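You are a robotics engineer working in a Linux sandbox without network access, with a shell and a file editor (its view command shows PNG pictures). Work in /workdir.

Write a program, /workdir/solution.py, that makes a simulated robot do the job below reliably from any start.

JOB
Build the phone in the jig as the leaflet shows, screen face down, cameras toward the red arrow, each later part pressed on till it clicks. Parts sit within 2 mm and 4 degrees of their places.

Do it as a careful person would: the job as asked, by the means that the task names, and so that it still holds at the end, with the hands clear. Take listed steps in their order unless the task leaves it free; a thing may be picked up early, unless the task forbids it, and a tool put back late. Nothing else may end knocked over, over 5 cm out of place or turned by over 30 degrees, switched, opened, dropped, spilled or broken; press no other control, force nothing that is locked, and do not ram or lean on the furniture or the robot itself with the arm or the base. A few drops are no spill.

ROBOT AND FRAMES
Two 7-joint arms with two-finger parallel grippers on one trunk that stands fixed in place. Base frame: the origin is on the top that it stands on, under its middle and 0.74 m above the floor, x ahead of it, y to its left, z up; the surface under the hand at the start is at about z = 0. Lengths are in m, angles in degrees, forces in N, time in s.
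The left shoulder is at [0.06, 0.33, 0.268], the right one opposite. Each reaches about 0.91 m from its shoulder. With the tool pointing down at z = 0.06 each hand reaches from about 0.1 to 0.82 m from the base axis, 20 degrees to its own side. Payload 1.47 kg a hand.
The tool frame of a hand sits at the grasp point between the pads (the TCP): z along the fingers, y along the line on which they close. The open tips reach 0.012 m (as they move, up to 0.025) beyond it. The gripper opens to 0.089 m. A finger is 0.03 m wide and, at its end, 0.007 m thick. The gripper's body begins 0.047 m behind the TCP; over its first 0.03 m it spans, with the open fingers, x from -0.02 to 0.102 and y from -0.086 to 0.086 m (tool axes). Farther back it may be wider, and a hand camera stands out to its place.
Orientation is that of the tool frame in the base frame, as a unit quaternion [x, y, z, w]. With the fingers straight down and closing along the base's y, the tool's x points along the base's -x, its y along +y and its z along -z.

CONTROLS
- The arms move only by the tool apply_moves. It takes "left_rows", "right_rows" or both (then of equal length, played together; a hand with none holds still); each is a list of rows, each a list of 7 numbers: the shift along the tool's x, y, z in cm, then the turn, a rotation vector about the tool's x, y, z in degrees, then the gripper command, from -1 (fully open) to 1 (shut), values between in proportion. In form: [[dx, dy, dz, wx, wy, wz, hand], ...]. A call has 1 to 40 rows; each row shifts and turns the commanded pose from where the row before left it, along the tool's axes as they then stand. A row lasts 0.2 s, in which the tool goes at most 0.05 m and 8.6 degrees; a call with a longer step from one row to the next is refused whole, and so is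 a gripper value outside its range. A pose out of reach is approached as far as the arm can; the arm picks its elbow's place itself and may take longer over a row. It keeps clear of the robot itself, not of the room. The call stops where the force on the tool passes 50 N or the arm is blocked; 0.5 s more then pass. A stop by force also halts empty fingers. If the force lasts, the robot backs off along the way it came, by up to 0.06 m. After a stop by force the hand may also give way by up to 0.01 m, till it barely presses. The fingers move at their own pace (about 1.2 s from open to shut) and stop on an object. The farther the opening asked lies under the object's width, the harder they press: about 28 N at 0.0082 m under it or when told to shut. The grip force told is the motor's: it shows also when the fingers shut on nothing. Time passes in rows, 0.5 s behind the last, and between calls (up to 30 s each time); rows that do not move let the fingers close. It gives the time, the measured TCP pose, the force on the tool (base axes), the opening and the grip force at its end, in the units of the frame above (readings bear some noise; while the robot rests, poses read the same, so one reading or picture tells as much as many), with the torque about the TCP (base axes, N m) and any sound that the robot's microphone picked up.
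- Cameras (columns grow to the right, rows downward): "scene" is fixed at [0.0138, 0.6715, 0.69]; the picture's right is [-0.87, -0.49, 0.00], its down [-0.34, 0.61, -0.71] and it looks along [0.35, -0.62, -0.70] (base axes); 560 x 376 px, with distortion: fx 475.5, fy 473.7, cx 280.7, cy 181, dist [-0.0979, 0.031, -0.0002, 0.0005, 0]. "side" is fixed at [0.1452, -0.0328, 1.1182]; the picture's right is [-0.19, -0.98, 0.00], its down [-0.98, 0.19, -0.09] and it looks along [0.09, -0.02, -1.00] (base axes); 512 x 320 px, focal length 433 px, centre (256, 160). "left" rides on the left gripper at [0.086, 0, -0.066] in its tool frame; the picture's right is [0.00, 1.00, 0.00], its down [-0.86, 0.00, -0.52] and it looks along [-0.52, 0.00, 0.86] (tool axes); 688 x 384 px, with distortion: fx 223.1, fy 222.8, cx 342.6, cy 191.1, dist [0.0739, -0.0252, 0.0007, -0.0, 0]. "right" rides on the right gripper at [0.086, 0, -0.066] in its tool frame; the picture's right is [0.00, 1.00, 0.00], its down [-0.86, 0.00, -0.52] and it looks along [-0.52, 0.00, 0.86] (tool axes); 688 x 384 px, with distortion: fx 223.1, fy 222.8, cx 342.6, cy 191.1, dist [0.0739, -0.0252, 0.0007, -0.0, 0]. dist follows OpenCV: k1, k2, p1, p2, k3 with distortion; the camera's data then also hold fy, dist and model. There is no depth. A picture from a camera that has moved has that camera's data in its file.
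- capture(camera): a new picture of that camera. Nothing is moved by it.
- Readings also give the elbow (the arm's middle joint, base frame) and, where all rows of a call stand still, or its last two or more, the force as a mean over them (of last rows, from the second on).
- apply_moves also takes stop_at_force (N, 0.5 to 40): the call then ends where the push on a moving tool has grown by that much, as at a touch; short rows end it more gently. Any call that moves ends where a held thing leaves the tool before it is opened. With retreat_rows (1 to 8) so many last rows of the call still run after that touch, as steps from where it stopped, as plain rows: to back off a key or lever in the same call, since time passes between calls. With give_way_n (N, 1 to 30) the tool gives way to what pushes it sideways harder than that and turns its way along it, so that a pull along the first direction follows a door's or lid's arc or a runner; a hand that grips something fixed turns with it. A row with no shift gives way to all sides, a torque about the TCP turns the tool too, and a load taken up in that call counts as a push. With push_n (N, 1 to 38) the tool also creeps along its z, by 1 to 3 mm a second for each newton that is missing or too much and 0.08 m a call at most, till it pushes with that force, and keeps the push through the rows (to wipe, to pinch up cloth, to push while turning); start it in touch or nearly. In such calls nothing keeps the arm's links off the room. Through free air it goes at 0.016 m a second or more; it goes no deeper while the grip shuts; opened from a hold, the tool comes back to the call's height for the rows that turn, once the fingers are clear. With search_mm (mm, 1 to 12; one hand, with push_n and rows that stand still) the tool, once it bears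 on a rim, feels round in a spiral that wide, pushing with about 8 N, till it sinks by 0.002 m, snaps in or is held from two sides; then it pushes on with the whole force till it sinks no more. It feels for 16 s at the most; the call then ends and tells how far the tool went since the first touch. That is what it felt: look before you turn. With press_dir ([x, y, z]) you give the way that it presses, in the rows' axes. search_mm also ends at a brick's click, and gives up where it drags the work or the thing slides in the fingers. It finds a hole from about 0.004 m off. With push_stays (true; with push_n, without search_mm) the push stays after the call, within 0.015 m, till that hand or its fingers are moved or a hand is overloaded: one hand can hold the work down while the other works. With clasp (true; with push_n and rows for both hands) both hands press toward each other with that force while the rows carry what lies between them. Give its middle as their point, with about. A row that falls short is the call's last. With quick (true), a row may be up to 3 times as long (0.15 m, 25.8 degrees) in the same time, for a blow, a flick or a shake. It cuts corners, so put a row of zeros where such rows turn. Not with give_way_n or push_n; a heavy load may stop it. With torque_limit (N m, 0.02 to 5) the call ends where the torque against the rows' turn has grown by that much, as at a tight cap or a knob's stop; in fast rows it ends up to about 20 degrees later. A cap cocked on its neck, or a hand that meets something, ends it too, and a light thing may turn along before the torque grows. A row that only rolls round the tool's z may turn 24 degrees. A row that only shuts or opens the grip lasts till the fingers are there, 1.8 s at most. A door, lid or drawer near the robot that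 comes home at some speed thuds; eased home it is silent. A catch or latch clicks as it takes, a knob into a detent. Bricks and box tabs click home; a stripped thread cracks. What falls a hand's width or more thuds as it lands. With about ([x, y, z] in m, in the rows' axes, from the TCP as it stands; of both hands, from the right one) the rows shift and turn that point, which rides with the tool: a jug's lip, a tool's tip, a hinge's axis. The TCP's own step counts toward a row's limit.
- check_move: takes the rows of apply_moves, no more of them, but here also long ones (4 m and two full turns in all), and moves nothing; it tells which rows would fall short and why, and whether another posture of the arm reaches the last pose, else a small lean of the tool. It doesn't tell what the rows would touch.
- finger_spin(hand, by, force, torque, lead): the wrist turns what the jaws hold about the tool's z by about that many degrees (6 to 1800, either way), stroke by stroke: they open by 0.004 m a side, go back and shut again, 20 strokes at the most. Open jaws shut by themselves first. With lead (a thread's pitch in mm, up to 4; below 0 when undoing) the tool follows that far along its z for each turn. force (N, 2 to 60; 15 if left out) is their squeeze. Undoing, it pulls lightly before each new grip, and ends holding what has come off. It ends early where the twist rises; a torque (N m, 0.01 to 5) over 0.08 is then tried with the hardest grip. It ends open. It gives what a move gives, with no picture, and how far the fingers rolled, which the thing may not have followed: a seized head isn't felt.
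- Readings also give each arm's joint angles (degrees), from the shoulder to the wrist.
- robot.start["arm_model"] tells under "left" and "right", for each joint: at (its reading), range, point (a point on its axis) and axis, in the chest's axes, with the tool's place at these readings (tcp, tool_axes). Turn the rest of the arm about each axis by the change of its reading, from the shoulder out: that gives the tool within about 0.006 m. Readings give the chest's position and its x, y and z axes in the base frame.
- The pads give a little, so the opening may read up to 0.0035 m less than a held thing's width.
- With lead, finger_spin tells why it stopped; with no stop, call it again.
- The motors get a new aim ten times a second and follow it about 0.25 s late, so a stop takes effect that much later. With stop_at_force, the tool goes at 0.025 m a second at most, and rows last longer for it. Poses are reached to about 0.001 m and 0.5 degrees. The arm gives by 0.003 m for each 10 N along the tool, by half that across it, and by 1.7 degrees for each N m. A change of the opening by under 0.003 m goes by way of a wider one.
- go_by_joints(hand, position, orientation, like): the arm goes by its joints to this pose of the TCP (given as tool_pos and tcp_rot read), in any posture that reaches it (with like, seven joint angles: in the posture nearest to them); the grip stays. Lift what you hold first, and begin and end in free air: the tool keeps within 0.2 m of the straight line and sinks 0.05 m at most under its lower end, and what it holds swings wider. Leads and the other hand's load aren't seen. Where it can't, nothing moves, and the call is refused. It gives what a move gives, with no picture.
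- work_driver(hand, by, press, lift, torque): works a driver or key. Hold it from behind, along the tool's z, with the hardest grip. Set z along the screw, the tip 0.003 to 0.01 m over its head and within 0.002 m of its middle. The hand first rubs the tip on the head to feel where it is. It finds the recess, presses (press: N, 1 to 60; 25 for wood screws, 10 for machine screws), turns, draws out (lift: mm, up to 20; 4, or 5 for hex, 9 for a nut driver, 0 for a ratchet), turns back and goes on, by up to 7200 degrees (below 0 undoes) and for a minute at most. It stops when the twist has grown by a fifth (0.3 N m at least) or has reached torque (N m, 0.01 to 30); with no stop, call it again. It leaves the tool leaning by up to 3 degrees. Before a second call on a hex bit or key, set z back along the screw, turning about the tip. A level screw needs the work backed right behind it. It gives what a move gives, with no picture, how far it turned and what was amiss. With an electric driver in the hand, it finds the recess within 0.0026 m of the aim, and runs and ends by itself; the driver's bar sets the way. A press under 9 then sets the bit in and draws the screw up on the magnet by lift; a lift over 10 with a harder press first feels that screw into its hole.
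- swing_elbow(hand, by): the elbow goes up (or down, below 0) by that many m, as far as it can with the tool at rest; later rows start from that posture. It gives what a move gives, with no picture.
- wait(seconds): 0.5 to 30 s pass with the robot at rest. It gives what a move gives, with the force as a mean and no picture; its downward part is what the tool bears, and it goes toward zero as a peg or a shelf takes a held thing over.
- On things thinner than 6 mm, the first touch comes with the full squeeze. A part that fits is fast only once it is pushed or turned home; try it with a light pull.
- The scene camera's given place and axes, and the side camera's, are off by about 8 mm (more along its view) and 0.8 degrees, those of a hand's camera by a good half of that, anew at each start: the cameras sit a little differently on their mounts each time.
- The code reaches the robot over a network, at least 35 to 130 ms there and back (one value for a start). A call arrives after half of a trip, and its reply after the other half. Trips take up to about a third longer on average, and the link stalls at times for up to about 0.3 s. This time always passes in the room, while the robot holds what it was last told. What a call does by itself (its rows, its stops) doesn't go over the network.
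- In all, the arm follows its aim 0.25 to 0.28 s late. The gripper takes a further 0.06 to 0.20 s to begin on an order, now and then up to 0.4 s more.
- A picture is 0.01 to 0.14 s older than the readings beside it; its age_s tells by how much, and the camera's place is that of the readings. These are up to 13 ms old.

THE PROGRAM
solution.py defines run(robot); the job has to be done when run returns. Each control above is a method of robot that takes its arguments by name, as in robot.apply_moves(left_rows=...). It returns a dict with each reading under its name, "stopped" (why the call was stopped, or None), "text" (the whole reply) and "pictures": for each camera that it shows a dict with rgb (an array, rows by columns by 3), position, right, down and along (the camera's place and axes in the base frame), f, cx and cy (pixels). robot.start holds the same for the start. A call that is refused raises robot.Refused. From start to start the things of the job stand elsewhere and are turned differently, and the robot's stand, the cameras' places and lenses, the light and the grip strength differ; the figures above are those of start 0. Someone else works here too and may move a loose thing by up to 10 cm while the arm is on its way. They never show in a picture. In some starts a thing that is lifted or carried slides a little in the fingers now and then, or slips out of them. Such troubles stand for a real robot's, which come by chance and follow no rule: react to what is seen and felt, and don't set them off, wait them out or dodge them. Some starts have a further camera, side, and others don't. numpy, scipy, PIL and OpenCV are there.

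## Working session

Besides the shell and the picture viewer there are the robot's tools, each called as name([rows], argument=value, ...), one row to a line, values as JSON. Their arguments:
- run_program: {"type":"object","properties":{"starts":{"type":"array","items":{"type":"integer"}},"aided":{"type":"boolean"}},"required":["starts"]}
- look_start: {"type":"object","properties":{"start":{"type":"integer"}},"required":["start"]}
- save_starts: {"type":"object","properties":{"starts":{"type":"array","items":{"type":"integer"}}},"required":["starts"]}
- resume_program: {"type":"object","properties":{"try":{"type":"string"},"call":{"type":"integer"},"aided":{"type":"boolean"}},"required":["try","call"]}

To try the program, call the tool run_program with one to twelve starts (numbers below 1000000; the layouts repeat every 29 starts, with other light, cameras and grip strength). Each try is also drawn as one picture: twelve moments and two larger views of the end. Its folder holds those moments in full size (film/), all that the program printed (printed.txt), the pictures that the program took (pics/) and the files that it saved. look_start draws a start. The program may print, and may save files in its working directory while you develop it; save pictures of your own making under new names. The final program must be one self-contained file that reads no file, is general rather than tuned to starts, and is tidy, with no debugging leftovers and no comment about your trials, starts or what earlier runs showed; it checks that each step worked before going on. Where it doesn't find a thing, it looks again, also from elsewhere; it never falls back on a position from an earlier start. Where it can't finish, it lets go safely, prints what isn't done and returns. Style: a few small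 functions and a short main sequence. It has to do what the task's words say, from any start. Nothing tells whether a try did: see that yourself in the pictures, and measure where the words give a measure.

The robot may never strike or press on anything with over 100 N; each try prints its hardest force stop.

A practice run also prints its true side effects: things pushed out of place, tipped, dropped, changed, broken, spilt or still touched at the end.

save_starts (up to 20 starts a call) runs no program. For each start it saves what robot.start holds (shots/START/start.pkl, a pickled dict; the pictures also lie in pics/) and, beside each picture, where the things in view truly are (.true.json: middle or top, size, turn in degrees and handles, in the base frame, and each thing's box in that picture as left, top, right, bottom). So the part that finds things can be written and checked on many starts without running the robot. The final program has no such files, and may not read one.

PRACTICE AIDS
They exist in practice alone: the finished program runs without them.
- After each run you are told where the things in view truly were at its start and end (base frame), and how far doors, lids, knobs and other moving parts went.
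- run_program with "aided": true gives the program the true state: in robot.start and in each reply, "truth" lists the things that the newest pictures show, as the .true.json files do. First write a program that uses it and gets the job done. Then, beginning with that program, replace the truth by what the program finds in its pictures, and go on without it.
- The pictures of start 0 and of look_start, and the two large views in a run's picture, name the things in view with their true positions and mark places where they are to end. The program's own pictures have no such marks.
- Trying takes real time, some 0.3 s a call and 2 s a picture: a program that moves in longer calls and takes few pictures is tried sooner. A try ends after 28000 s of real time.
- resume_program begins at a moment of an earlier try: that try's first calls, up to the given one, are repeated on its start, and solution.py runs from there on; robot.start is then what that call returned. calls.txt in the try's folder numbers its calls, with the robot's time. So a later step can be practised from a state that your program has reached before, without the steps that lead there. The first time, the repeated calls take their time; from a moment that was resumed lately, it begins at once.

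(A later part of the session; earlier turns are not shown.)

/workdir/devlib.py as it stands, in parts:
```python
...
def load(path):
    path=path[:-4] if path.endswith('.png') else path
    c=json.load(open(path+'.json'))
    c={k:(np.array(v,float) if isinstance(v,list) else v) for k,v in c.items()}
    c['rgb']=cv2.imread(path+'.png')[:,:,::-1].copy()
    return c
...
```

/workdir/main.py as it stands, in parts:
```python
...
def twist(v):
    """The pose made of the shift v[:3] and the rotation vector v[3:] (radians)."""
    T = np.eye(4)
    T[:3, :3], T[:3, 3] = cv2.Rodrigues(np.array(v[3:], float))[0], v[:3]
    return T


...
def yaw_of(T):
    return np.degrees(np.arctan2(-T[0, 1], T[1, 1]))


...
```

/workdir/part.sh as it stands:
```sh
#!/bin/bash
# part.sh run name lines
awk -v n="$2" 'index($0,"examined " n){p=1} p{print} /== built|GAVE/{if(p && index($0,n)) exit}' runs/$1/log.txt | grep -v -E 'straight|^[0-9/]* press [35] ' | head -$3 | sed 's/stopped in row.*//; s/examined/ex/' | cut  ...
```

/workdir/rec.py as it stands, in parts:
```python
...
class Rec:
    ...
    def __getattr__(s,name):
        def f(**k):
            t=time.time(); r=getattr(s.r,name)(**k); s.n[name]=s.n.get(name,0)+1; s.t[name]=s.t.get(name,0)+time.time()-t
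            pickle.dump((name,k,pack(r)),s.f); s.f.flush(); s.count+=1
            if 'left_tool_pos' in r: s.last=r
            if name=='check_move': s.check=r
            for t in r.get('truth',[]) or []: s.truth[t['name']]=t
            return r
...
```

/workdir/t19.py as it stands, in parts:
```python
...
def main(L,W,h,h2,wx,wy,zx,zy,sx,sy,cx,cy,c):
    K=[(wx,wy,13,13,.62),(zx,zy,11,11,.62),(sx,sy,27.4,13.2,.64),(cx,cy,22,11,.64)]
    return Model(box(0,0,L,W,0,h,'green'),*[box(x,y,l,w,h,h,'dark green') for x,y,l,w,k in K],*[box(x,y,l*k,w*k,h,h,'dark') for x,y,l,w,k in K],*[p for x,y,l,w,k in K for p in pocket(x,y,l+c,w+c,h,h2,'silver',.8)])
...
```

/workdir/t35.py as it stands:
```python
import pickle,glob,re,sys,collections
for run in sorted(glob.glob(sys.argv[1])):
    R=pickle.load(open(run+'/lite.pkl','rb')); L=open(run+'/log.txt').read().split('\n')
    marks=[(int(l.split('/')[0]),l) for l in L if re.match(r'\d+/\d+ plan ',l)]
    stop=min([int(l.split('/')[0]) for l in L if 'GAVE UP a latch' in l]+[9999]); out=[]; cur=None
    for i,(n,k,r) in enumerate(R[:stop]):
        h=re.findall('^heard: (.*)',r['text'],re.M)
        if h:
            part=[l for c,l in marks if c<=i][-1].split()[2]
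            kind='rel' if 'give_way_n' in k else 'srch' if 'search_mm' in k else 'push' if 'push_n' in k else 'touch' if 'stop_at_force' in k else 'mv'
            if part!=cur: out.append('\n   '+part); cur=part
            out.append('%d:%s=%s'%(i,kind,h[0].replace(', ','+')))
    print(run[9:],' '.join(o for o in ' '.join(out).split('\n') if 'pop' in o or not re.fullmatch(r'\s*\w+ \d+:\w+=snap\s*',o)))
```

```bash
cd /workdir; ./part.sh 029_start48 'earpiece' 24; echo; ./part.sh 029_start51 'zoom camera' 60; grep -h 'lean 68' runs/029_*/log.txt | cut -c1-120 | head
```

```text
317/57 ex earpiece 2 0.71 [41.1 237.8 1.7] 71.31 0.00 False T[ 42 238   2] y70.0 t0 z[0 4]
359/57 TROUBLE no grip was found for the earpiece
368/59 ex earpiece 2 0.93 [41.7 237.7 1.9] 71.14 0.00 True T[ 42 238   2] y70.0 t0 z[0 4]
410/59 TROUBLE no grip was found for the earpiece
416/61 ex earpiece 2 0.60 [41.2 237.7 2.3] 71.41 0.00 True T[ 42 238   2] y70.0 t0 z[0 4]
458/61 TROUBLE no grip was found for the earpiece
464/63 ex earpiece 2 0.75 [41.6 237.5 2.3] 71.41 0.00 True T[ 42 238   2] y70.0 t0 z[0 4]
506/63 TROUBLE no grip was found for the earpiece
512/65 ex earpiece 2 0.81 [41.4 237.5 2.0] 71.62 0.00 True T[ 42 238   2] y70.0 t0 z[0 4]
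554/65 TROUBLE no grip was found for the earpiece
560/67 ex earpiece 2 0.78 [41.7 237.1 2.3] 71.47 0.00 True T[ 42 238   2] y70.0 t0 z[0 4]
602/67 TROUBLE no grip was found for the earpiece
608/69 ex earpiece 2 0.78 [41.7 237.6 2.2] 71.34 0.00 True T[ 42 238   2] y70.0 t0 z[0 4]
650/69 TROUBLE no grip was found for the earpiece
656/71 ex earpiece 2 0.82 [41.7 237.2 2.3] 71.37 0.00 True T[ 42 238   2] y70.0 t0 z[0 4]
698/71 TROUBLE no grip was found for the earpiece
704/73 ex earpiece 2 0.76 [41.3 237.5 2.1] 71.60 0.00 True T[ 42 238   2] y70.0 t0 z[0 4]
746/73 TROUBLE no grip was found for the earpiece
752/75 ex earpiece 2 0.88 [41.4 237.5 2.2] 71.23 0.00 True T[ 42 238   2] y70.0 t0 z[0 4]
794/75 TROUBLE no grip was found for the earpiece
800/77 ex earpiece 2 0.74 [41.3 237.7 2.1] 71.54 0.00 True T[ 42 238   2] y70.0 t0 z[0 4]
842/77 TROUBLE no grip was found for the earpiece
848/79 ex earpiece 2 0.84 [41.6 237.6 2.1] 71.34 0.00 True T[ 42 238   2] y70.0 t0 z[0 4]
890/79 TROUBLE no grip was found for the earpiece

572/98 ex zoom camera 2 0.66 [134.3 263.4 2.6] 21.87 0.00 False T[134 263   2] y-159.0 t0 z[0 4]
577/98 plan zoom camera right 7.02 lean 45 0 0 headings -68.13 90.08 True 3
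580/98 TROUBLE the hand did not get to the part
591/100 ex zoom camera 2 0.82 [134.5 263.3 2.6] 22.63 0.00 True T[134 263   2] y-159.0 t0 z[0 4]
600/100 plan zoom camera right 13.00 lean 45 0 0 headings -67.37 90.08 True 9
602/100 TROUBLE the hand did not get to the part
616/102 ex zoom camera 2 0.81 [134.3 263.2 2.7] 22.12 0.00 True T[134 263   2] y-159.0 t0 z[0 4]
631/102 plan zoom camera right 19.06 lean 45 0 0 headings -67.88 90.08 True 18
633/102 TROUBLE the hand did not get to the part
644/104 ex zoom camera 2 0.82 [134.3 263.2 2.6] 22.25 0.00 True T[134 263   2] y-159.0 t0 z[0 4]
675/104 plan zoom camera right 24.99 lean 45 0 0 headings -67.75 90.08 True 42
677/104 TROUBLE the hand did not get to the part
688/106 ex zoom camera 2 0.82 [134.4 263.3 2.7] 22.42 0.00 True T[134 263   2] y-159.0 t0 z[0 4]
730/106 TROUBLE no grip was found for the zoom camera
736/108 ex zoom camera 2 0.81 [134.4 263.4 2.6] 22.19 0.00 True T[134 263   2] y-159.0 t0 z[0 4]
778/108 TROUBLE no grip was found for the zoom camera
784/110 ex zoom camera 2 0.86 [134.5 263.1 2.7] 22.19 0.00 True T[134 263   2] y-159.0 t0 z[0 4]
826/110 TROUBLE no grip was found for the zoom camera
832/112 ex zoom camera 2 0.83 [134.3 263.4 2.5] 22.11 0.00 True T[134 263   2] y-159.0 t0 z[0 4]
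874/112 TROUBLE no grip was found for the zoom camera
880/114 ex zoom camera 2 0.81 [134.3 263.3 2.6] 22.45 0.00 True T[134 263   2] y-159.0 t0 z[0 4]
922/114 TROUBLE no grip was found for the zoom camera
928/116 ex zoom camera 2 0.76 [134.4 263.2 2.7] 22.49 0.00 True T[134 263   2] y-159.0 t0 z[0 4]
970/116 TROUBLE no grip was found for the zoom camera
976/118 ex zoom camera 2 0.85 [134.5 263.3 2.8] 22.30 0.00 True T[134 263   2] y-159.0 t0 z[0 4]
1018/118 TROUBLE no grip was found for the zoom camera
1024/120 ex zoom camera 2 0.78 [134.3 263.4 2.7] 22.72 0.00 True T[134 263   2] y-159.0 t0 z[0 4]
1069/120 TROUBLE no grip was found for the zoom camera
1075/122 ex zoom camera 2 0.80 [134.8 263.1 2.7] 22.32 0.00 True T[134 263   2] y-159.0 t0 z[0 4]
1117/122 TROUBLE no grip was found for the zoom camera
1126/124 ex zoom camera 2 0.85 [134.4 263.0 2.9] 22.04 0.00 True T[134 263   2] y-159.0 t0 z[0 4]
1168/124 TROUBLE no grip was found for the zoom camera
1168/124 GAVE UP the zoom camera could not be handled
```

```bash
cd /workdir; ./part.sh 029_start35 'mainboard' 200 | grep -v -E 'False T|rival' | head -70; echo; ./part.sh 029_start41 'back shell' 30; python t35.py '029_start41'
```

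```text
531/93 plan mainboard right 9.77 lean 45 0 0 headings -70.15 -89.88 True 6
534/94 before grip 0.55 0.63 [218.1 -336.6 14.1] T[ 218 -337   15] y-70.0 t0 z[13 17]
544/94 gripped [0.5 0.7 0.3] 48.00 9.40
547/94 carry False 42.30 0.10 True
547/94 TROUBLE the part was lost on the way
556/96 ex mainboard 2 0.15 [311.3 32.4 49.6] 76.68 86.32 True T[ 383 -202    8] y99.0 t180 z[ 6 10]
559/97 ex mainboard 3 0.00 [289.3 37.1 16.3] -0.75 100.66 True T[ 383 -202    8] y99.0 t180 z[ 6 10]
572/100 near 3 [[[314.1 122.9 16.5] 2.58]] [[[79.4 266.1 -12.9] 0.41] [[604.2 10.3 -4.8] 0.39] [[317.7 41.3 -12.9] 0.37]]
578/102 ex mainboard 2 0.03 [315.3 104.8 16.0] 88.70 83.97 True T[ 383 -202    8] y99.0 t180 z[ 6 10]
649/118 plan mainboard left 4.58 lean 18 0 0 headings 88.32 -90.12 True 0
652/119 before grip 0.19 0.21 [311.4 60.5 20.1] T[ 383 -202    8] y99.0 t180 z[ 6 10]
666/119 gripped [0.5 0.3 0.6] 43.00 0.10
667/119 TROUBLE the grip missed
674/121 ex mainboard 2 0.26 [310.1 62.8 46.3] -91.75 105.13 True T[ 383 -202    8] y99.0 t180 z[ 6 10]
677/122 ex mainboard 3 0.20 [312.9 60.2 25.0] 89.36 6.77 True T[ 383 -202    8] y99.0 t180 z[ 6 10]
690/125 near 3 [[[314.7 124.3 16.5] 2.66]] [[[73.2 264.3 -12.9] 0.41] [[608.5 14.9 -4.8] 0.40] [[64.6 287.3 -12.9] 0.38]]
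701/127 ex mainboard 2 0.25 [327.1 140.6 33.6] -86.29 89.82 True T[ 383 -202    8] y99.0 t180 z[ 6 10]
704/128 ex mainboard 3 0.25 [317.3 140.9 35.0] -97.95 90.71 True T[ 383 -202    8] y99.0 t180 z[ 6 10]
772/141 plan mainboard left 7.95 lean 3 57 0 headings -88.03 -0.00 False 0
775/142 before grip 0.11 0.21 [316.9 140.6 34.7] T[ 383 -202    8] y99.0 t180 z[ 6 10]
775/142 edges [[36.59 0.16]]
775/142 TROUBLE the part is no longer there
782/144 ex mainboard 2 0.17 [318.5 123.2 37.7] 38.13 93.68 True T[ 383 -202    8] y99.0 t180 z[ 6 10]
785/145 ex mainboard 3 0.22 [318.3 122.9 37.1] 35.29 93.88 True T[ 383 -202    8] y99.0 t180 z[ 6 10]
796/148 near 3 [] [[[71.9 265.8 -12.9] 0.43] [[604.3 11.9 -4.8] 0.40] [[317.8 41.2 -12.9] 0.37]]
865/164 plan mainboard left 7.92 lean 3 57 0 headings -88.08 -0.00 False 0
868/165 before grip 0.30 0.23 [318.4 122.9 36.8] T[ 383 -202    8] y99.0 t180 z[ 6 10]
872/165 gripped [0.6 -0.0 0.3] 27.00 0.00
873/165 TROUBLE the grip missed
880/167 ex mainboard 2 0.26 [316.0 103.5 23.2] 91.57 96.82 True T[ 383 -202    8] y99.0 t180 z[ 6 10]
883/168 ex mainboard 3 0.27 [314.0 117.3 31.9] 172.03 90.00 True T[ 383 -202    8] y99.0 t180 z[ 6 10]
897/171 near 3 [] [[[71.7 264.5 -12.9] 0.42] [[608.3 14.2 -4.8] 0.40] [[316.5 41.6 -12.9] 0.38]]
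958/187 plan mainboard left 7.90 lean 3 57 0 headings 93.44 -0.00 False 0
961/188 before grip 0.23 0.21 [314.2 117.0 32.2] T[ 383 -202    8] y99.0 t180 z[ 6 10]
965/188 gripped [0.2 -0.2 -0.2] 26.60 0.10
966/188 TROUBLE the grip missed
973/190 ex mainboard 2 0.13 [312.3 98.9 18.8] -90.19 94.40 True T[ 383 -202    8] y99.0 t180 z[ 6 10]
976/191 ex mainboard 3 0.00 [319.3 95.1 17.6] 89.40 95.83 True T[ 383 -202    8] y99.0 t180 z[ 6 10]
987/194 near 3 [] [[[70.7 265.2 -12.9] 0.43] [[607.8 14.4 -4.8] 0.40] [[316.5 41.2 -12.9] 0.38]]
1126/231 survey 19 1
1149/236 near 3 [] [[[51.4 -395.9 -12.9] 0.46] [[119.0 -360.0 -12.9] 0.43] [[316.0 -334.1 -12.9] 0.43]]
1174/243 plan mainboard right 14.80 lean 45 0 0 headings 20.05 45.00 False 0
1178/244 before grip 0.72 0.53 [156.8 -228.4 15.9] T[ 383 -202    8] y99.0 t180 z[ 6 10]
1182/244 gripped [0.1 0.3 0.1] 42.50 0.10
1183/244 TROUBLE the grip missed
1192/246 ex mainboard 2 0.65 [157.0 -225.9 26.7] 21.36 82.14 True T[ 383 -202    8] y99.0 t180 z[ 6 10]
1197/247 ex mainboard 3 0.50 [157.1 -219.2 39.6] 19.64 82.73 True T[ 383 -202    8] y99.0 t180 z[ 6 10]
1198/247 plan mainboard right 13.77 lean 45 0 0 headings 19.64 45.00 False 0
1201/248 before grip 0.55 0.41 [153.3 -217.6 40.0] T[ 383 -202    8] y99.0 t180 z[ 6 10]
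1205/248 gripped [0.5 0.3 -0.1] 42.80 0.00
1206/248 TROUBLE the grip missed
1213/250 ex mainboard 2 0.70 [154.9 -223.4 25.6] -158.95 82.53 True T[ 383 -202    8] y99.0 t180 z[ 6 10]
1216/251 ex mainboard 3 0.46 [147.2 -232.2 19.3] 20.67 102.31 True T[ 383 -202    8] y99.0 t180 z[ 6 10]
1217/251 plan mainboard right 13.42 lean 3 57 0 headings -159.33 -90.00 False 0
1220/252 before grip -0.25 0.43 [147.2 -233.1 20.7] T[ 383 -202    8] y99.0 t180 z[ 6 10]
1220/252 edges [[36.56 0.11]]
1220/252 TROUBLE the part is no longer there
1227/254 ex mainboard 2 0.21 [157.1 -231.6 12.3] -160.34 79.52 True T[ 383 -202    8] y99.0 t180 z[ 6 10]
1230/255 ex mainboard 3 0.37 [164.9 -229.5 33.8] 110.12 101.50 True T[ 383 -202    8] y99.0 t180 z[ 6 10]
1242/258 near 3 [] [[[57.8 -263.2 -12.9] 0.43] [[309.3 -336.0 -12.9] 0.42] [[222.8 -349.8 -12.9] 0.42]]
1302/276 plan mainboard right 7.07 lean 62 -97 0 headings -70.19 90.00 False 0
1306/277 before grip 0.10 0.39 [251.6 -179.3 10.9] T[ 383 -202    8] y99.0 t180 z[ 6 10]
1306/277 edges [[0.96 0.11]]
1306/277 TROUBLE the part is no longer there
1315/279 ex mainboard 2 0.53 [260.4 -192.2 36.6] 19.93 90.00 True T[ 383 -202    8] y99.0 t180 z[ 6 10]
1318/280 ex mainboard 3 0.35 [262.9 -199.1 28.5] 108.05 90.00 True T[ 383 -202    8] y99.0 t180 z[ 6 10]
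1329/283 near 3 [] [[[96.9 -273.5 -12.9] 0.42] [[572.3 -90.9 -4.8] 0.41] [[276.1 -163.1 -12.9] 0.40]]
1339/286 plan mainboard right 6.15 lean 3 57 0 headings -160.03 -90.00 False 0
1342/287 before grip 0.23 0.43 [233.4 -196.5 23.1] T[ 383 -202    8] y99.0 t180 z[ 6 10]
1346/287 gripped [0.3 -0.1 0.0] 42.20 0.10

777/104 ex back shell 2 0.77 [456.8 66.8 5.4] -26.01 0.02 False T[457  66   6] y-26.0 t0 z[ 0 11]
780/104 plan back shell right 5.31 lean 45 0 0 headings 153.99 90.08 True 0
783/105 before grip -0.54 0.38 [456.7 66.8 5.4] T[457  66   6] y-26.0 t0 z[ 0 11]
783/105 edges [[0.00 0.33]]
788/105 gripped [0.4 -0.5 -0.0] 58.10 12.70
792/106 in hand 0.38 [0.3 0.3 -0.2] [-1.3 -0.1 -0.6] 58.10 T[312 132  42] y-90.0 t0 z[37 48]
795/106 touch [0.8 0.5 4.4] 0
796/106 push [0.4 0.9 1.1] 0
797/106 search [0.3 -0.4 -0.2] 0 False 58.10
803/106 press back shell [0.0 0.2 0.0] 1
804/106 pressed 3 [0.0 0.1 -0.2] 1
805/106 pressed 5 [0.0 0.2 -0.3] 1
812/106 press phone chassis [-0.9 -0.6 0.2] 1
813/106 pressed 3 [-0.9 -0.5 0.1] 1
814/106 pressed 5 [-0.9 -0.5 0.1] 1
820/106 press pouch battery [-0.3 0.7 0.1] 1
821/106 pressed 3 [-0.3 0.7 -0.1] 1
822/106 pressed 5 [-0.3 0.7 -0.1] 1
829/106 press zoom camera [-0.4 0.7 -2.7] 1
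830/106 pressed 3 [-0.3 0.6 -2.9] 1
831/106 pressed 5 [-0.1 0.9 -3.3] 1
838/106 press mainboard [-0.6 -0.3 0.2] 1
839/106 pressed 3 [-0.6 -0.3 0.0] 1
840/106 pressed 5 [-0.6 -0.3 0.0] 1
847/106 press chip shield [-0.1 -0.3 0.2] 1
848/106 pressed 3 [-0.1 -0.2 0.0] 1
849/106 pressed 5 [-0.1 -0.2 0.0] 1
857/106 press card reader [0.6 -0.3 0.2] 1
858/106 pressed 3 [0.7 -0.4 0.0] 1
859/106 pressed 5 [0.7 -0.3 -0.1] 1
```

```bash
cd /workdir; sleep 20; ls runs/029_*/lite.pkl; cat t35.py t41.py t42.py; python t35.py 'runs/029_*' 2>&1 | cut -c1-400 | head -40
```

```text
runs/029_start29/lite.pkl
runs/029_start30/lite.pkl
runs/029_start35/lite.pkl
runs/029_start36/lite.pkl
runs/029_start38/lite.pkl
runs/029_start41/lite.pkl
runs/029_start43/lite.pkl
runs/029_start45/lite.pkl
runs/029_start48/lite.pkl
runs/029_start51/lite.pkl
runs/029_start55/lite.pkl
import pickle,glob,re,sys,collections
for run in sorted(glob.glob(sys.argv[1])):
    R=pickle.load(open(run+'/lite.pkl','rb')); L=open(run+'/log.txt').read().split('\n')
    marks=[(int(l.split('/')[0]),l) for l in L if re.match(r'\d+/\d+ plan ',l)]
    stop=min([int(l.split('/')[0]) for l in L if 'GAVE UP a latch' in l]+[9999]); out=[]; cur=None
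    for i,(n,k,r) in enumerate(R[:stop]):
        h=re.findall('^heard: (.*)',r['text'],re.M)
        if h:
            part=[l for c,l in marks if c<=i][-1].split()[2]
            kind='rel' if 'give_way_n' in k else 'srch' if 'search_mm' in k else 'push' if 'push_n' in k else 'touch' if 'stop_at_force' in k else 'mv'
            if part!=cur: out.append('\n   '+part); cur=part
            out.append('%d:%s=%s'%(i,kind,h[0].replace(', ','+')))
    print(run[9:],' '.join(o for o in ' '.join(out).split('\n') if 'pop' in o or not re.fullmatch(r'\s*\w+ \d+:\w+=snap\s*',o)))
import pickle,sys,numpy as np,re
from scipy.spatial.transform import Rotation as Ro
for a in sys.argv[1:]:
    run,lo,hi=a.split(':'); L=pickle.load(open(f'runs/{run}/lite.pkl','rb'))
    for i in range(int(lo),int(hi)):
        nm,k,r=L[i]
        if nm in('check_move',): continue
        if nm=='capture': print(i,'cap',k); continue
        h='left' if 'left_rows' in k or k.get('hand')=='left' else 'right'
        R=Ro.from_quat(r[h+'_tcp_rot']).as_matrix()
        print(i,nm[:5],h[0],len(k.get(h+'_rows',[])),[x for x in k if x not in('left_rows','right_rows','hand','position','orientation','like')],np.round(np.array(r[h+'_tool_pos'])*1000).astype(int),'lean %.0f'%np.degrees(np.arccos(-R[2,2])),'w%.1f'%(r[h+'_grip_width']*1000),np.round(r[h+'_joint angles']).astype(int),(r['stopped'] or '')[:70].replace('stopped in ',''),re.findall('heard.*',r['text']))
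import rec,glob,sys,pickle,numpy as np,re,os
for run in sorted(glob.glob(sys.argv[1])):
    if os.path.exists(run+'/lite.pkl'): L=pickle.load(open(run+'/lite.pkl','rb'))
    else: L=[(n,k,{a:b for a,b in r.items() if a!='pictures'}) for n,k,r in rec.load(run+'/rec.pkl')]
    tr={}; out=[]
    for i,(n,k,r) in enumerate(L):
        for t in r.get('truth') or []: tr[t['name']]=t
        if 'left the tool' in r['text'] or 'leaves the tool' in r['text']:
            h='left' if 'left_rows' in k else 'right'; p=np.array(r[h+'_tool_pos'])*1000
            log=[l for l in open(run+'/log.txt') if ' plan ' in l and int(l.split('/')[0])<=i]
            if not log: continue
            name=re.search('plan (.*) (left|right)',log[-1]).group(1)
            t=next((t for n2,k2,r2 in L[i+1:i+60] if n2=='capture' for t in r2.get('truth') or [] if t['name']==name),None)
            gi=max(int(l.split('/')[0]) for l in open(run+'/log.txt') if ' gripped ' in l and int(l.split('/')[0])<=i)
            print(run[5:],i,name,'dt %.1f'%(r['time']-L[gi][2]['time']),'hand',p.round().astype(int),'->',t and (np.round(np.array(t['centre'])*1000).astype(int),t['tilt'],np.round(np.array(t['foot_top_z'])*1000).astype(int)),re.findall('heard.*',r['text']))
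    print(run[5:],len(L))
start29     selfie 251:srch=snap+pop 257:touch=snap 
start30     loudspeaker 662:touch=pop 664:srch=snap 686:mv=pop 718:touch=snap
start35 
start36     headphone 564:srch=snap+pop 572:push=snap     zoom 819:touch=snap+pop 827:touch=snap     board 1066:touch=snap 1067:rel=pop 1079:touch=snap 
start38 
start41     zoom 516:push=snap 517:rel=pop 523:touch=snap     pouch 667:srch=snap 668:rel=pop 673:touch=snap     back 797:srch=snap+pop 831:push=pop+snap
start43 
start45 
start48 
start51 
start55 
```

```bash
cd /workdir; python t42.py 'runs/029_*'; python t41.py 029_start35:540:549 029_start30:383:397; python - <<'E'
import pickle
L=pickle.load(open('runs/029_start35/lite.pkl','rb'))
print(L[546][2]['text'][:400]); print(L[546][1])
E
```

```text
029_start29 372 earpiece dt 2.2 hand [ 100 -129   98] -> (array([  97, -139,    4]), 90, array([0, 8])) []
029_start29 747 zoom camera dt 5.9 hand [374 232  99] -> (array([358, 279,   8]), 0, array([ 6, 10])) []
029_start29 1095
029_start30 767
029_start35 547 mainboard dt 5.7 hand [318  31 101] -> (array([ 383, -202,    8]), 180, array([ 6, 10])) []
029_start35 1640
029_start36 881 card reader dt 0.8 hand [428 301  46] -> (array([425, 302,  15]), 0, array([13, 16])) []
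029_start36 1147
029_start38 406 vibration motor dt 0.0 hand [ 392 -233   25] -> (array([ 376, -255,    2]), 0, array([0, 4])) []
029_start38 704 mainboard dt 6.8 hand [281 112 122] -> (array([230, 178,   7]), 166, array([ 0, 15])) []
029_start38 1916
029_start41 1087
029_start43 834
029_start45 499 mainboard dt 6.0 hand [ 360 -228  100] -> (array([ 335, -250,    8]), 0, array([ 6, 10])) []
029_start45 621 card reader dt 7.7 hand [310  76  99] -> (array([245,  53,   2]), 0, array([0, 3])) []
029_start45 884
029_start48 216 phone chassis dt 5.6 hand [279 -47  99] -> (array([263, -54,  15]), 0, array([13, 16])) []
029_start48 237 phone chassis dt 3.1 hand [252 -49 101] -> (array([266, -53,  15]), 0, array([13, 16])) []
029_start48 1760
029_start51 417 loudspeaker dt 10.5 hand [323 -18 100] -> (array([442,  47,   7]), 90, array([ 0, 13])) []
029_start51 1216 card reader dt 7.6 hand [302  72 100] -> (array([335, 127,   2]), 0, array([0, 3])) []
029_start51 1453 board cover dt 3.1 hand [ 384 -410  100] -> (array([ 415, -428,    4]), 0, array([0, 7])) []
029_start51 1555
029_start55 492 vibration motor dt 1.0 hand [283 -28  52] -> (array([297, -17,  20]), 180, array([18, 22])) []
029_start55 776 vibration motor dt 0.0 hand [167  -7  25] -> (array([147, -16,   2]), 180, array([0, 4])) []
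029_start55 1290
540 apply r 2 [] [ 220 -341   40] lean 45 w54.3 [  27   -6  -64  163   22   60 -164]  []
541 apply r 2 [] [ 220 -341   40] lean 45 w54.3 [  27   -6  -64  163   22   60 -164]  []
542 apply r 2 [] [ 220 -343   40] lean 45 w54.3 [  27   -5  -64  163   22   60 -164]  []
543 apply r 2 [] [ 220 -342   40] lean 45 w54.3 [  27   -6  -64  163   22   60 -164]  []
544 apply r 2 [] [ 220 -341   40] lean 45 w48.0 [  27   -5  -64  163   22   60 -164]  []
545 apply r 2 [] [ 220 -342   59] lean 45 w48.0 [  21  -14  -61  164   14   62 -155]  []
547 apply r 28 [] [318  31 101] lean 0 w42.3 [ 39   6  15 133  -2  41 -36] row 21 (right hand): the held thing left the tool; the comm []
548 apply r 2 [] [319  29 126] lean 0 w42.3 [ 39   3  15 132  -1  45 -36]  []
383 apply l 17 [] [295 -17  66] lean 30 w9.1 [156 -85 -91 116 -56  87 -91]  []
384 cap {'camera': 'left'}
385 apply l 3 [] [295 -17  52] lean 30 w9.1 [156 -86 -92 116 -57  86 -91]  []
386 apply l 2 [] [295 -18  52] lean 30 w9.1 [156 -86 -92 116 -57  86 -91]  []
387 apply l 6 ['stop_at_force'] [295 -18  49] lean 30 w9.1 [156 -86 -93 116 -58  86 -91] row 6 (left hand): the force on the tool changed by as much []
388 apply l 3 ['push_n', 'press_dir'] [295 -18  48] lean 30 w9.1 [156 -86 -93 116 -58  86 -91]  []
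389 apply l 2 ['push_n', 'press_dir', 'give_way_n'] [295 -18  48] lean 30 w13.4 [156 -86 -93 116 -58  86 -91]  []
390 apply l 2 [] [294 -17  61] lean 30 w13.4 [156 -85 -92 116 -56  86 -91]  []
391 apply l 1 [] [294 -17  67] lean 30 w9.2 [156 -85 -91 116 -56  87 -91]  []
392 apply l 2 [] [294 -17  67] lean 30 w9.2 [156 -85 -91 116 -56  87 -91]  []
393 apply l 3 [] [295 -18  55] lean 30 w9.2 [156 -85 -92 116 -57  86 -91]  []
394 apply l 10 ['stop_at_force'] [295 -18  52] lean 30 w9.2 [156 -86 -93 116 -57  86 -91] row 5 (left hand): the force on the tool changed by as much []
395 apply l 3 ['push_n', 'press_dir'] [295 -18  52] lean 30 w9.2 [156 -86 -93 116 -57  86 -91]  []
396 apply l 3 ['push_n', 'press_dir'] [295 -18  52] lean 30 w9.2 [156 -86 -93 116 -57  86 -91]  []
every row is in reach
{'right_rows': [[2.88, -0.02, -2.86, -0.1, 0.1, -0.4, 0.03603603603603611], [-1.48, 4.54, -1.44, 0.0, 0.0, -0.0, 0.03603603603603611], [-1.47, 4.54, -1.44, 0.3, -45.1, 0.1, 0.03603603603603611], [14.53, 12.12, 0.01, 0.0, -0.0, 10.0, 0.03603603603603611], [23.41, -2.92, 0.0, 0.0, -0.0, 10.0, 0.03603603603603611], [0.0, -0.01, 0.0, 0.0, 45.2, 0.0, 0.03603603603603611], [-0.0, 0.0, 0.01, 0.0, 0.0, 0.0, 0.03603603603603611], [-2.74, 0.0, 2.72, 0.0, 0.0, 0.0, 0.03603603603603611]]}
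```

```bash
cd /workdir; for s in 29 36 43 45 48 51 55 41; do echo -n "$s: "; ./part.sh 029_start$s 'back shell' 12 | grep -E ' (touch|push|search|in hand) ' | sed 's/T\[.*//; s/^[0-9/]* //' | tr '\n' '|'; echo; done;  for s in 29 36 43 45 48 51 55 41; do echo -n "$s: "; ./part.sh 029_start$s 'board cover' 12 | grep -E ' (touch|push|search|in hand) ' | sed 's/T\[.*//; s/^[0-9/]* //' | tr '\n' '|'; echo; done
```

```text
29: in hand 0.56 [0.1 -0.6 0.7] [-2.6 -0.3 -0.4] 58.20 |touch [-0.3 0.8 7.7] 0|push [-0.4 0.8 7.2] 0|search [-1.0 0.5 1.6] 0 True 58.20|
36: in hand 0.49 [0.4 -0.4 0.9] [-0.4 -0.5 0.3] 58.00|touch [-0.2 0.4 8.4] 0|push [-0.6 1.3 7.7] 0|search [-0.1 -0.3 1.4] -1 True 58.00|
43: in hand 0.21 [-0.1 -0.0 0.2] [-0.5 0.3 0.7] 58.00 |touch [-0.0 0.0 1.1] 0|push [0.2 0.1 0.8] 0|search [0.5 -0.3 -0.0] -1 True 58.00|
45: in hand 0.42 [0.4 0.2 0.5] [2.6 0.1 -0.4] 57.90 |touch [-0.7 -0.4 0.7] 0|push [-0.7 0.2 0.0] 0|
48: in hand 0.18 [-0.5 -0.3 -0.8] [-1.2 -1.3 0.2] 58.30 |touch [0.5 0.3 5.6] 0|push [0.3 0.1 3.8] -1|
51: in hand -0.16 [0.1 -0.4 0.1] [1.0 -1.3 -0.3] 58.00 |touch [-0.5 0.2 0.6] -1|
55: in hand 0.05 [-0.7 0.1 0.7] [-0.6 0.7 0.1] 58.00 |touch [0.2 0.6 1.3] 0|push [-0.1 0.2 0.2] -1|
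41: in hand 0.38 [0.3 0.3 -0.2] [-1.3 -0.1 -0.6] 58.10 |touch [0.8 0.5 4.4] 0|push [0.4 0.9 1.1] 0|search [0.3 -0.4 -0.2] 0 False 58.10|
29: in hand 0.49 [-0.2 -0.1 -0.1] [0.5 0.1 -0.6] 53.30 |touch [-0.5 -0.4 1.7] 0|push [-0.6 0.1 0.2] -1|
36: in hand 0.67 [0.1 -0.3 -0.1] [1.3 -0.4 -0.3] 53.20 |touch [-0.3 -0.3 0.2] -1|
43: in hand 0.57 [0.0 -0.3 -0.5] [0.4 0.5 0.0] 53.10 |touch [-1.0 -0.7 1.0] -1|
45: in hand 0.69 [0.6 -0.4 -0.2] [1.6 -1.7 0.1] 53.20 |touch [-0.9 0.4 0.5] -1|
48: in hand 0.51 [0.9 -0.2 0.1] [-0.6 0.9 0.1] 53.10 |touch [0.2 -0.1 0.3] -1|
51: in hand 0.49 [0.0 0.3 -0.1] [0.5 0.4 0.1] 53.40 |touch [-0.5 -0.4 1.4] 0|
55: in hand 0.58 [-0.3 -0.4 0.2] [0.4 0.1 -0.5] 53.00 |touch [-0.5 0.3 -0.3] -1|
41: in hand 0.54 [0.4 -0.2 0.1] [0.1 0.0 -0.8] 53.20 |touch [-0.2 -0.1 1.2] 0|push [-0.5 -0.0 0.3] -1|
```

```bash
cd /workdir; cat > t48.py <<'E'
import pickle,sys,re,numpy as np,main
from main import *
def show(run,a,b):
    L=pickle.load(open(f'runs/{run}/lite.pkl','rb')); last=None
    for i,(n,k,r) in enumerate(L[:b]):
        if 'left_tool_pos' in r and n!='check_move': last=r
        if i>=a and n=='check_move':
            h='left' if 'left_rows' in k else 'right'
            T=twist(np.r_[np.array(last[h+'_tool_pos'])*1000,Rotation.from_quat(last[h+'_tcp_rot']).as_rotvec()]); P=[]
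            for row in k[h+'_rows']:
                T=T@twist(np.r_[np.array(row[:3])*10,np.radians(row[3:6])]); P.append(T)
            j=int(np.argmin([p[2,3] for p in P])); p=P[j]
            print(i,h[0],len(P),'low',j+1,p[:3,3].round(),'head %.0f lean %.0f'%(yaw_of(p),np.degrees(np.arccos(-p[2,2]))),re.sub(r'\s+',' ',r['text'])[:int(sys.argv[4])])
show(sys.argv[1],int(sys.argv[2]),int(sys.argv[3]))
E
python t48.py 029_start51 689 731 170 | awk 'NR%2==0'; python t41.py 029_start51:577:581 029_start51:600:603;  python t48.py 029_start48 318 360 170 | awk 'NR%2==1'
```

```text
691 r 23 low 11 [140. 266.  32.] head 22 lean 45 right hand would fall short: row 9, 10, 11, 12 (row 9: the arm would meet the robot's body; short by 0.024 m and 0.0 degrees; another posture of the arm reaches the last 
693 r 23 low 11 [133. 263.  32.] head 22 lean 30 right hand would fall short: row 9, 10, 11, 12 (row 9: the arm would meet the robot's body; short by 0.029 m and 0.0 degrees; another posture of the arm reaches the last 
695 r 23 low 11 [127. 261.  32.] head 22 lean 18 right hand would fall short: row 9, 10, 11, 12, 13 (row 9: the arm would meet the robot's body; short by 0.034 m and 0.0 degrees; another posture of the arm reaches the l
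697 r 19 low 19 [221.  40.  31.] head 0 lean 45 right hand would fall short: row 9, 10, 11, 12 (row 9: the arm would meet the robot's body; short by 0.015 m and 0.0 degrees; another posture of the arm reaches the last 
699 l 21 low 10 [140. 266.  32.] head 22 lean 45 left hand would fall short: row 9, 10, 11 (row 9: the arm would meet the robot's body; short by 0.032 m and 0.0 degrees; another posture of the arm reaches the last pose)
701 r 21 low 11 [131. 270.  32.] head -68 lean 18 right hand would fall short: row 9, 10, 11, 12, 13 (row 9: the arm would meet the other arm; short by 0.042 m and 0.0 degrees; another posture of the arm reaches the last
703 r 19 low 19 [213.  40.  32.] head 0 lean 30 right hand would fall short: row 9, 10, 11, 12 (row 9: the arm would meet the robot's body; short by 0.021 m and 0.0 degrees; another posture of the arm reaches the last 
705 r 20 low 11 [139. 266.  32.] head -158 lean 18 right hand would fall short: row 8, 9, 10, 11, 12 (row 8: the arm would meet the robot's body; short by 0.004 m and 2.0 degrees; another posture of the arm reaches the la
707 r 19 low 19 [207.  40.  31.] head 0 lean 18 right hand would fall short: row 9, 10, 11, 12 (row 9: the arm would meet the robot's body; short by 0.028 m and 0.0 degrees; another posture of the arm reaches the last 
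709 r 20 low 11 [134. 264.  32.] head -158 lean 30 right hand would fall short: row 8, 9, 10, 11, 12, 13 (row 8: the arm would meet the other arm; short by 0.01 m and 6.0 degrees; another posture of the arm reaches the la
711 r 20 low 20 [213.  40.  32.] head 0 lean 30 right hand would fall short: row 9, 10, 11, 12 (row 9: the arm would meet the other arm; short by 0.011 m and 0.0 degrees; another posture of the arm reaches the last pos
713 r 20 low 11 [127. 261.  32.] head -158 lean 45 right hand would fall short: row 8, 9, 10, 11, 12, 13, 14 (row 8: the arm would meet the other arm; short by 0.016 m and 15.0 degrees; another posture of the arm reaches 
715 l 22 low 11 [133. 263.  33.] head 22 lean 30 left hand would fall short: row 10, 11, 12 (row 10: the arm would meet the robot's body; short by 0.036 m and 0.0 degrees; another posture of the arm reaches the last pos
717 r 20 low 20 [207.  40.  31.] head 0 lean 18 right hand would fall short: row 9, 10, 11, 12 (row 9: the arm would meet the other arm; short by 0.024 m and 0.0 degrees; another posture of the arm reaches the last pos
719 r 19 low 19 [213.  40.  32.] head 0 lean 30 right hand would fall short: row 9, 10, 11, 12 (row 9: the arm would meet the robot's body; short by 0.039 m and 0.0 degrees; another posture of the arm reaches the last 
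721 r 19 low 19 [213.  40.  32.] head 0 lean 30 right hand would fall short: row 9, 10, 11, 12 (row 9: the arm would meet the other arm; short by 0.02 m and 0.0 degrees; another posture of the arm reaches the last pose
723 l 18 low 18 [220.  39.  32.] head -0 lean 45 left hand would fall short: row 9, 10 (row 9: the arm would meet the robot's body; short by 0.02 m and 0.0 degrees; another posture of the arm reaches the last pose)
725 r 19 low 11 [136. 258.  32.] head 112 lean 18 right hand would fall short: row 9, 10, 11, 12 (row 9: the arm would meet the other arm; short by 0.049 m and 0.0 degrees; another posture of the arm reaches the last pos
727 r 19 low 19 [207.  40.  31.] head 0 lean 18 right hand would fall short: row 9, 10, 11, 12, 13 (row 9: the arm would meet the robot's body; short by 0.05 m and 0.0 degrees; another posture of the arm reaches the la
729 r 19 low 11 [133. 263.  32.] head 112 lean 30 right hand would fall short: row 8, 9, 10, 11, 12, 13 (row 8: the arm would meet the other arm; short by 0.016 m and 10.0 degrees; another posture of the arm reaches the 
579 apply r 40 [] [200 199  99] lean 7 w18.0 [ 35  27  42 114 -20  41 -25]  []
580 apply r 9 [] [141 256  99] lean 45 w18.0 [ 22  41  56 130 -10  -8 -41]  []
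602 apply r 39 [] [146 248 100] lean 45 w17.0 [ 17  42  56 130 -24  -6 -32] row 38 (right hand): the arm was blocked (arm near the robo []
318 l 12 low 3 [-76. 183. 100.] head -60 lean 0 every row is in reach
321 r 12 low 12 [ 48. 236.  25.] head -19 lean 45 right hand would fall short: row 10, 11, 12 (row 10: the arm would meet the robot's body; short by 0.031 m and 0.0 degrees; no clear posture reaches the last pose from he
323 r 12 low 12 [ 41. 239.  26.] head -19 lean 30 right hand would fall short: row 10, 11, 12 (row 10: the arm would meet the robot's body; short by 0.04 m and 0.0 degrees; no clear posture reaches the last pose from her
325 r 12 low 12 [ 35. 241.  25.] head 161 lean 45 right hand would fall short: row 9, 10, 11, 12 (row 9: the arm would meet the other arm; short by 0.038 m and 31.0 degrees; no clear posture reaches the last pose from he
327 r 12 low 12 [ 35. 241.  25.] head -19 lean 18 right hand would fall short: row 9, 10, 11, 12 (row 9: the arm would meet the robot's body; short by 0.003 m and 1.0 degrees; no clear posture reaches the last pose from 
329 r 12 low 12 [ 47. 235.  25.] head -34 lean 45 right hand would fall short: row 10, 11, 12 (row 10: the arm would meet the robot's body; short by 0.025 m and 0.0 degrees; no clear posture reaches the last pose from he
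331 r 12 low 12 [ 42. 238.  26.] head 161 lean 30 right hand would fall short: row 9, 10, 11, 12 (row 9: the arm would meet the other arm; short by 0.034 m and 19.0 degrees; no clear posture reaches the last pose from he
333 r 12 low 12 [ 47. 236.  25.] head 161 lean 18 right hand would fall short: row 9, 10, 11, 12 (row 9: the arm would meet the other arm; short by 0.026 m and 9.0 degrees; no clear posture reaches the last pose from her
335 r 12 low 12 [ 34. 239.  25.] head 176 lean 45 right hand would fall short: row 10, 11, 12 (row 10: the arm would meet the robot's body; short by 0.038 m and 0.0 degrees; no clear posture reaches the last pose from he
337 r 12 low 12 [ 41. 239.  26.] head -34 lean 30 right hand would fall short: row 10, 11, 12 (row 10: the arm would meet the other arm; short by 0.046 m and 0.0 degrees; no clear posture reaches the last pose from here)
339 r 12 low 12 [ 37. 233.  25.] head -124 lean 45 right hand would fall short: row 9, 10, 11, 12 (row 9: the arm would meet the robot's body; short by 0.02 m and 18.0 degrees; no clear posture reaches the last pose from 
341 r 12 low 12 [ 41. 239.  26.] head -109 lean 30 right hand would fall short: row 10, 11, 12 (row 10: the arm would meet the other arm; short by 0.037 m and 0.0 degrees; no clear posture reaches the last pose from here;
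343 r 12 low 12 [ 41. 239.  26.] head -124 lean 30 right hand would fall short: row 10, 11, 12 (row 10: the arm would meet the other arm; short by 0.029 m and 0.0 degrees; no clear posture reaches the last pose from here)
345 r 12 low 12 [ 42. 238.  26.] head 176 lean 30 right hand would fall short: row 9, 10, 11, 12 (row 9: the arm would meet the other arm; short by 0.027 m and 15.0 degrees; no clear posture reaches the last pose from he
347 r 12 low 12 [ 36. 242.  25.] head -34 lean 18 right hand would fall short: row 10, 11, 12 (row 10: the arm would meet the other arm; short by 0.036 m and 0.0 degrees; no clear posture reaches the last pose from here)
349 r 12 low 12 [ 48. 238.  25.] head -4 lean 45 right hand would fall short: row 10, 11, 12 (row 10: the arm would meet the robot's body; short by 0.049 m and 0.0 degrees; no clear posture reaches the last pose from he
351 r 12 low 12 [ 41. 239.  26.] head -94 lean 30 right hand would fall short: row 10, 11, 12 (row 10: the arm would meet the other arm; short by 0.046 m and 0.0 degrees; no clear posture reaches the last pose from here;
353 r 12 low 12 [ 43. 245.  25.] head -109 lean 18 right hand would fall short: row 10, 11, 12 (row 10: the arm would meet the other arm; short by 0.05 m and 0.0 degrees; no clear posture reaches the last pose from here)
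355 l 12 low 12 [ 48. 236.  27.] head -19 lean 45 left hand would fall short: row 11, 12 (row 11: the arm would meet the robot's body; short by 0.025 m and 0.0 degrees; no clear posture reaches the last pose from here)
357 r 12 low 12 [ 48. 238.  25.] head 176 lean 18 right hand would fall short: row 9, 10, 11, 12 (row 9: the arm would meet the other arm; short by 0.024 m and 8.0 degrees; no clear posture reaches the last pose from her
359 r 12 low 12 [ 41. 239.  26.] head -4 lean 30 right hand would fall short: row 9, 10, 11, 12 (row 9: the arm would meet the robot's body; short by 0.007 m and 4.0 degrees; no clear posture reaches the last pose from 
```

```bash
cd /workdir; python - <<'E'
import pickle,numpy as np,main
T=pickle.load(open('truths.pkl','rb'))
N=[p.name for p in main.PARTS]
for s in range(29):
    for n in N:
        t=T[s].get(n)
        if not t: print(s,n,'unseen'); continue
        c=np.array(t['centre'])*1000
        for b,B in (('L',main.BASES['left']),('R',main.BASES['right']),('P',main.POLE)):
            d=(c-B)[:2]
            if np.linalg.norm(d)<128: print(s,n,b,c.round(),'r %.0f az %.0f yaw %.0f'%(np.linalg.norm(d),np.degrees(np.arctan2(d[1],d[0])),t['yaw']))
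E
cat x4.py; cat rec.py | head -40
```

```text
0 back shell unseen
1 vibration motor unseen
1 mainboard R [ 170. -271.   15.] r 125 az 28 yaw -115
2 earpiece unseen
3 back shell unseen
4 vibration motor unseen
4 wide camera L [155. 248.   2.] r 125 az -41 yaw 169
5 selfie camera unseen
6 back shell unseen
7 vibration motor unseen
8 zoom camera unseen
9 headphone socket unseen
9 wide camera L [167. 298.   2.] r 112 az -17 yaw 23
10 selfie camera unseen
10 earpiece unseen
11 vibration motor unseen
12 earpiece L [128. 243.   2.] r 110 az -52 yaw 71
12 back shell unseen
13 selfie camera unseen
13 vibration motor unseen
13 wide camera L [125. 233.   2.] r 117 az -56 yaw 162
14 selfie camera unseen
14 earpiece L [ 56. 410.   2.] r 80 az 93 yaw -156
15 loudspeaker L [135. 253.   2.] r 107 az -46 yaw -79
15 back shell unseen
16 back shell unseen
17 back shell unseen
18 board cover R [ 184. -340.    4.] r 124 az -5 yaw 143
18 back shell unseen
19 earpiece unseen
19 headphone socket L [168. 347.  16.] r 109 az 9 yaw -89
19 loudspeaker L [ 47. 416.   2.] r 87 az 99 yaw 66
19 zoom camera unseen
20 back shell unseen
21 vibration motor unseen
22 zoom camera L [134. 263.   2.] r 100 az -42 yaw -159
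22 back shell unseen
23 vibration motor unseen
24 earpiece unseen
24 speaker cover L [114. 401.   3.] r 89 az 53 yaw -103
25 back shell unseen
26 speaker cover L [157. 335.   3.] r 97 az 3 yaw 89
26 back shell unseen
27 mainboard R [ 184. -324.   15.] r 124 az 3 yaw -93
27 zoom camera L [174. 337.   2.] r 114 az 4 yaw -58
27 back shell unseen
28 earpiece unseen
28 mainboard R [ 185. -330.   15.] r 125 az 0 yaw -86
28 speaker cover L [186. 309.   3.] r 128 az -9 yaw -153
arm=bench.arms[0]
import re
def corner(az,r,z,rel,lean,w=8): return pose(*(arm.base+r*unit(az))[:2],z,az+rel)@Hold(pose(),w,lean).tool
azs={0:(93,53),1:(3,-42)}[start%2]
for az in azs:
    arm.opening=15
    ok=arm.go(hand(*(arm.base+300*unit(az))[:2],120,az+25)); arm.straighten(0); note('at',az,ok,arm.wrist)
    for lean in (45,60,70,78):
        out=[]
        for z in (2,20):
            for rel in (-45,-20,0,20,45):
                rs=list(range(170,45,-5))
                poses=arm.route(arm.T,arm.wrist,corner(az,280,100,rel,0))[-8:]+[corner(az,240,60,rel,lean/2),corner(az,200,z,rel,lean)]
                n0=len(arm.rows(poses,2000,100)[0]); rows,_=arm.rows(poses+[corner(az,r,z,rel,lean) for r in rs],2000,100)
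                t=arm.call('check_move',left_rows=rows)['text']
                m=re.search(r'row ([\d, ]+) \(row \d+: ([^;]*)',t)
                if not m: out.append('all'); continue
                bad=[int(v) for v in m.group(1).split(',')]; good=[r for i,r in enumerate(rs) if i+n0+1 not in bad]
                out.append('%s%s'%(min(good) if good else '--',('*' if bad[0]<=n0 else '')+('' if 'body' in m.group(2) else m.group(2)[-6:])))
            out.append('|')
        note('az',az,'lean',lean,' '.join(out))
import pickle,time,numpy as np,cv2
def pack(r):
    r=dict(r)
    if r.get('pictures'): r['pictures']={k:{**p,'rgb':cv2.imencode('.png',p['rgb'])[1]} for k,p in r['pictures'].items()}
    return r
def unpack(r):
    if isinstance(r,dict) and r.get('pictures'): r={**r,'pictures':{k:{**p,'rgb':cv2.imdecode(p['rgb'],1)} for k,p in r['pictures'].items()}}
    return r
class Rec:
    def __init__(s,robot):
        s.r=robot; s.start=robot.start; s.Refused=robot.Refused; s.f=open('rec.pkl','wb'); pickle.dump(('start',{},pack(robot.start)),s.f); s.n={}; s.t={}; s.last=robot.start; s.truth={}; s.count=0
    def __getattr__(s,name):
        def f(**k):
            t=time.time(); r=getattr(s.r,name)(**k); s.n[name]=s.n.get(name,0)+1; s.t[name]=s.t.get(name,0)+time.time()-t
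            pickle.dump((name,k,pack(r)),s.f); s.f.flush(); s.count+=1
            if 'left_tool_pos' in r: s.last=r
            if name=='check_move': s.check=r
            for t in r.get('truth',[]) or []: s.truth[t['name']]=t
            return r
        return f
    def report(s): print({k:(s.n[k],round(s.t[k])) for k in s.n},'cpu %.0f'%time.process_time(),'robot time',s.last.get('time'))
def load(path):
    out=[]; f=open(path,'rb')
    while True:
        try: out.append(pickle.load(f))
        except (EOFError,pickle.UnpicklingError): return out
```

```bash
cd /workdir; grep -E 'plan|TROUBLE|GAVE|built|gripped|set down' runs/029_start38/log.txt | awk -F/ '$1>380' | sed 's/headings.*[0-9] \([TF]\)/\1/' | cut -c1-70 | awk '{printf "%s | ", $0} /TROUBLE|built|GAVE|set down/{print ""}' | sed 's/vibration //g; s/[0-9]*\/[0-9]* \(gripped\|TROUBLE\|set\)/\1/g' | cut -c1-170 | head -70
```

```text
gripped [0.1 0.3 -0.2] 3.70 0.00 | TROUBLE the grip missed | 
398/70 plan motor right 3.36 lean 62 -76.28 0 False 0 | gripped [0.5 -0.2 -0.2] 4.00 0.10 | TROUBLE the grip missed | 
415/73 plan motor right 3.57 lean 62 -76.28 0 False 0 | gripped [0.2 0.7 -0.4] 3.70 0.00 | TROUBLE the grip missed | 
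430/76 plan motor right 3.45 lean 62 -76.28 0 False 0 | gripped [-0.2 -0.5 -0.4] 4.00 0.00 | TROUBLE the grip missed | 
447/79 plan motor right 3.37 lean 62 -76.28 0 False 0 | gripped [-0.2 0.4 -0.1] 4.10 0.10 | TROUBLE the grip missed | 
465/82 plan motor right 5.90 lean 62 -76.28 0 False 0 | gripped [-0.0 0.4 -0.1] 4.90 0.00 | TROUBLE the grip missed | 
484/85 plan motor right 7.55 lean 62 -76.28 0 False 0 | gripped [0.2 1.0 -0.5] 3.50 0.00 | TROUBLE the grip missed | 
504/88 plan motor right 3.44 lean 62 -76.28 0 False 0 | gripped [0.1 0.4 0.9] 5.10 0.00 | TROUBLE the grip missed | 
533/91 plan motor right 9.38 lean 30 0 0 False 6 | gripped [-0.1 -0.0 -0.3] 9.10 19.90 | set down [-0.4 0.2 -0.1] | 
561/94 plan motor right 8.43 lean 62 -76.28 0 False 3 | gripped [0.6 0.1 -0.4] 4.20 0.00 | TROUBLE the grip missed | 
587/98 plan motor right 3.41 lean 62 -76.28 0 False 0 | gripped [0.2 0.3 -0.1] 4.30 0.10 | TROUBLE the grip missed | 
606/101 plan motor right 3.43 lean 62 -76.28 0 False 0 | gripped [-0.3 0.3 -0.3] 4.80 0.00 | TROUBLE the grip missed | 
629/104 plan motor right 5.97 lean 62 -76.28 0 False 0 | gripped [-0.2 0.5 -0.4] 5.20 0.00 | TROUBLE the grip missed | 
637/105 GAVE UP the motor could not be handled | 
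649/107 plan loudspeaker left 11.76 lean 45 0 0 True 0 | gripped [-0.5 -0.2 -0.2] 17.60 13.60 | 673/109 == built loudspeaker cpu 118 t 974.20 | 
687/111 plan mainboard right 6.45 lean 18 0 0 True 2 | gripped [-0.1 -0.3 0.1] 48.00 12.40 | TROUBLE the part was lost on the way | 
750/123 plan mainboard left 4.13 lean 30 0 0 True 0 | gripped [0.1 0.7 -0.2] 48.00 12.40 | 857/146 plan mainboard left 4.00 lean 30 0 0 True 0 | gripped [-0.3 -0.5 0.2] 4
1605/343 plan mainboard right 3.79 lean 62 -94.68 0 False 0 | gripped [-0.1 0.4 0.0] 48.20 14.00 | set down [0.2 0.4 -0.3] | 
1678/359 plan mainboard right 3.72 lean 62 -94.68 0 False 0 | gripped [0.2 0.7 -0.2] 48.20 13.20 | set down [0.6 0.4 7.7] | 
1787/384 plan mainboard right 3.49 lean 62 -94.68 0 False 0 | gripped [0.5 0.2 -0.1] 47.90 14.30 | set down [1.4 -0.1 0.4] | 
1896/410 plan mainboard right 4.23 lean 62 -94.68 0 False 0 | gripped [-0.4 -0.0 0.1] 48.10 13.60 | set down [0.3 -0.3 4.1] | 
1912/411 GAVE UP the time is up | 
```

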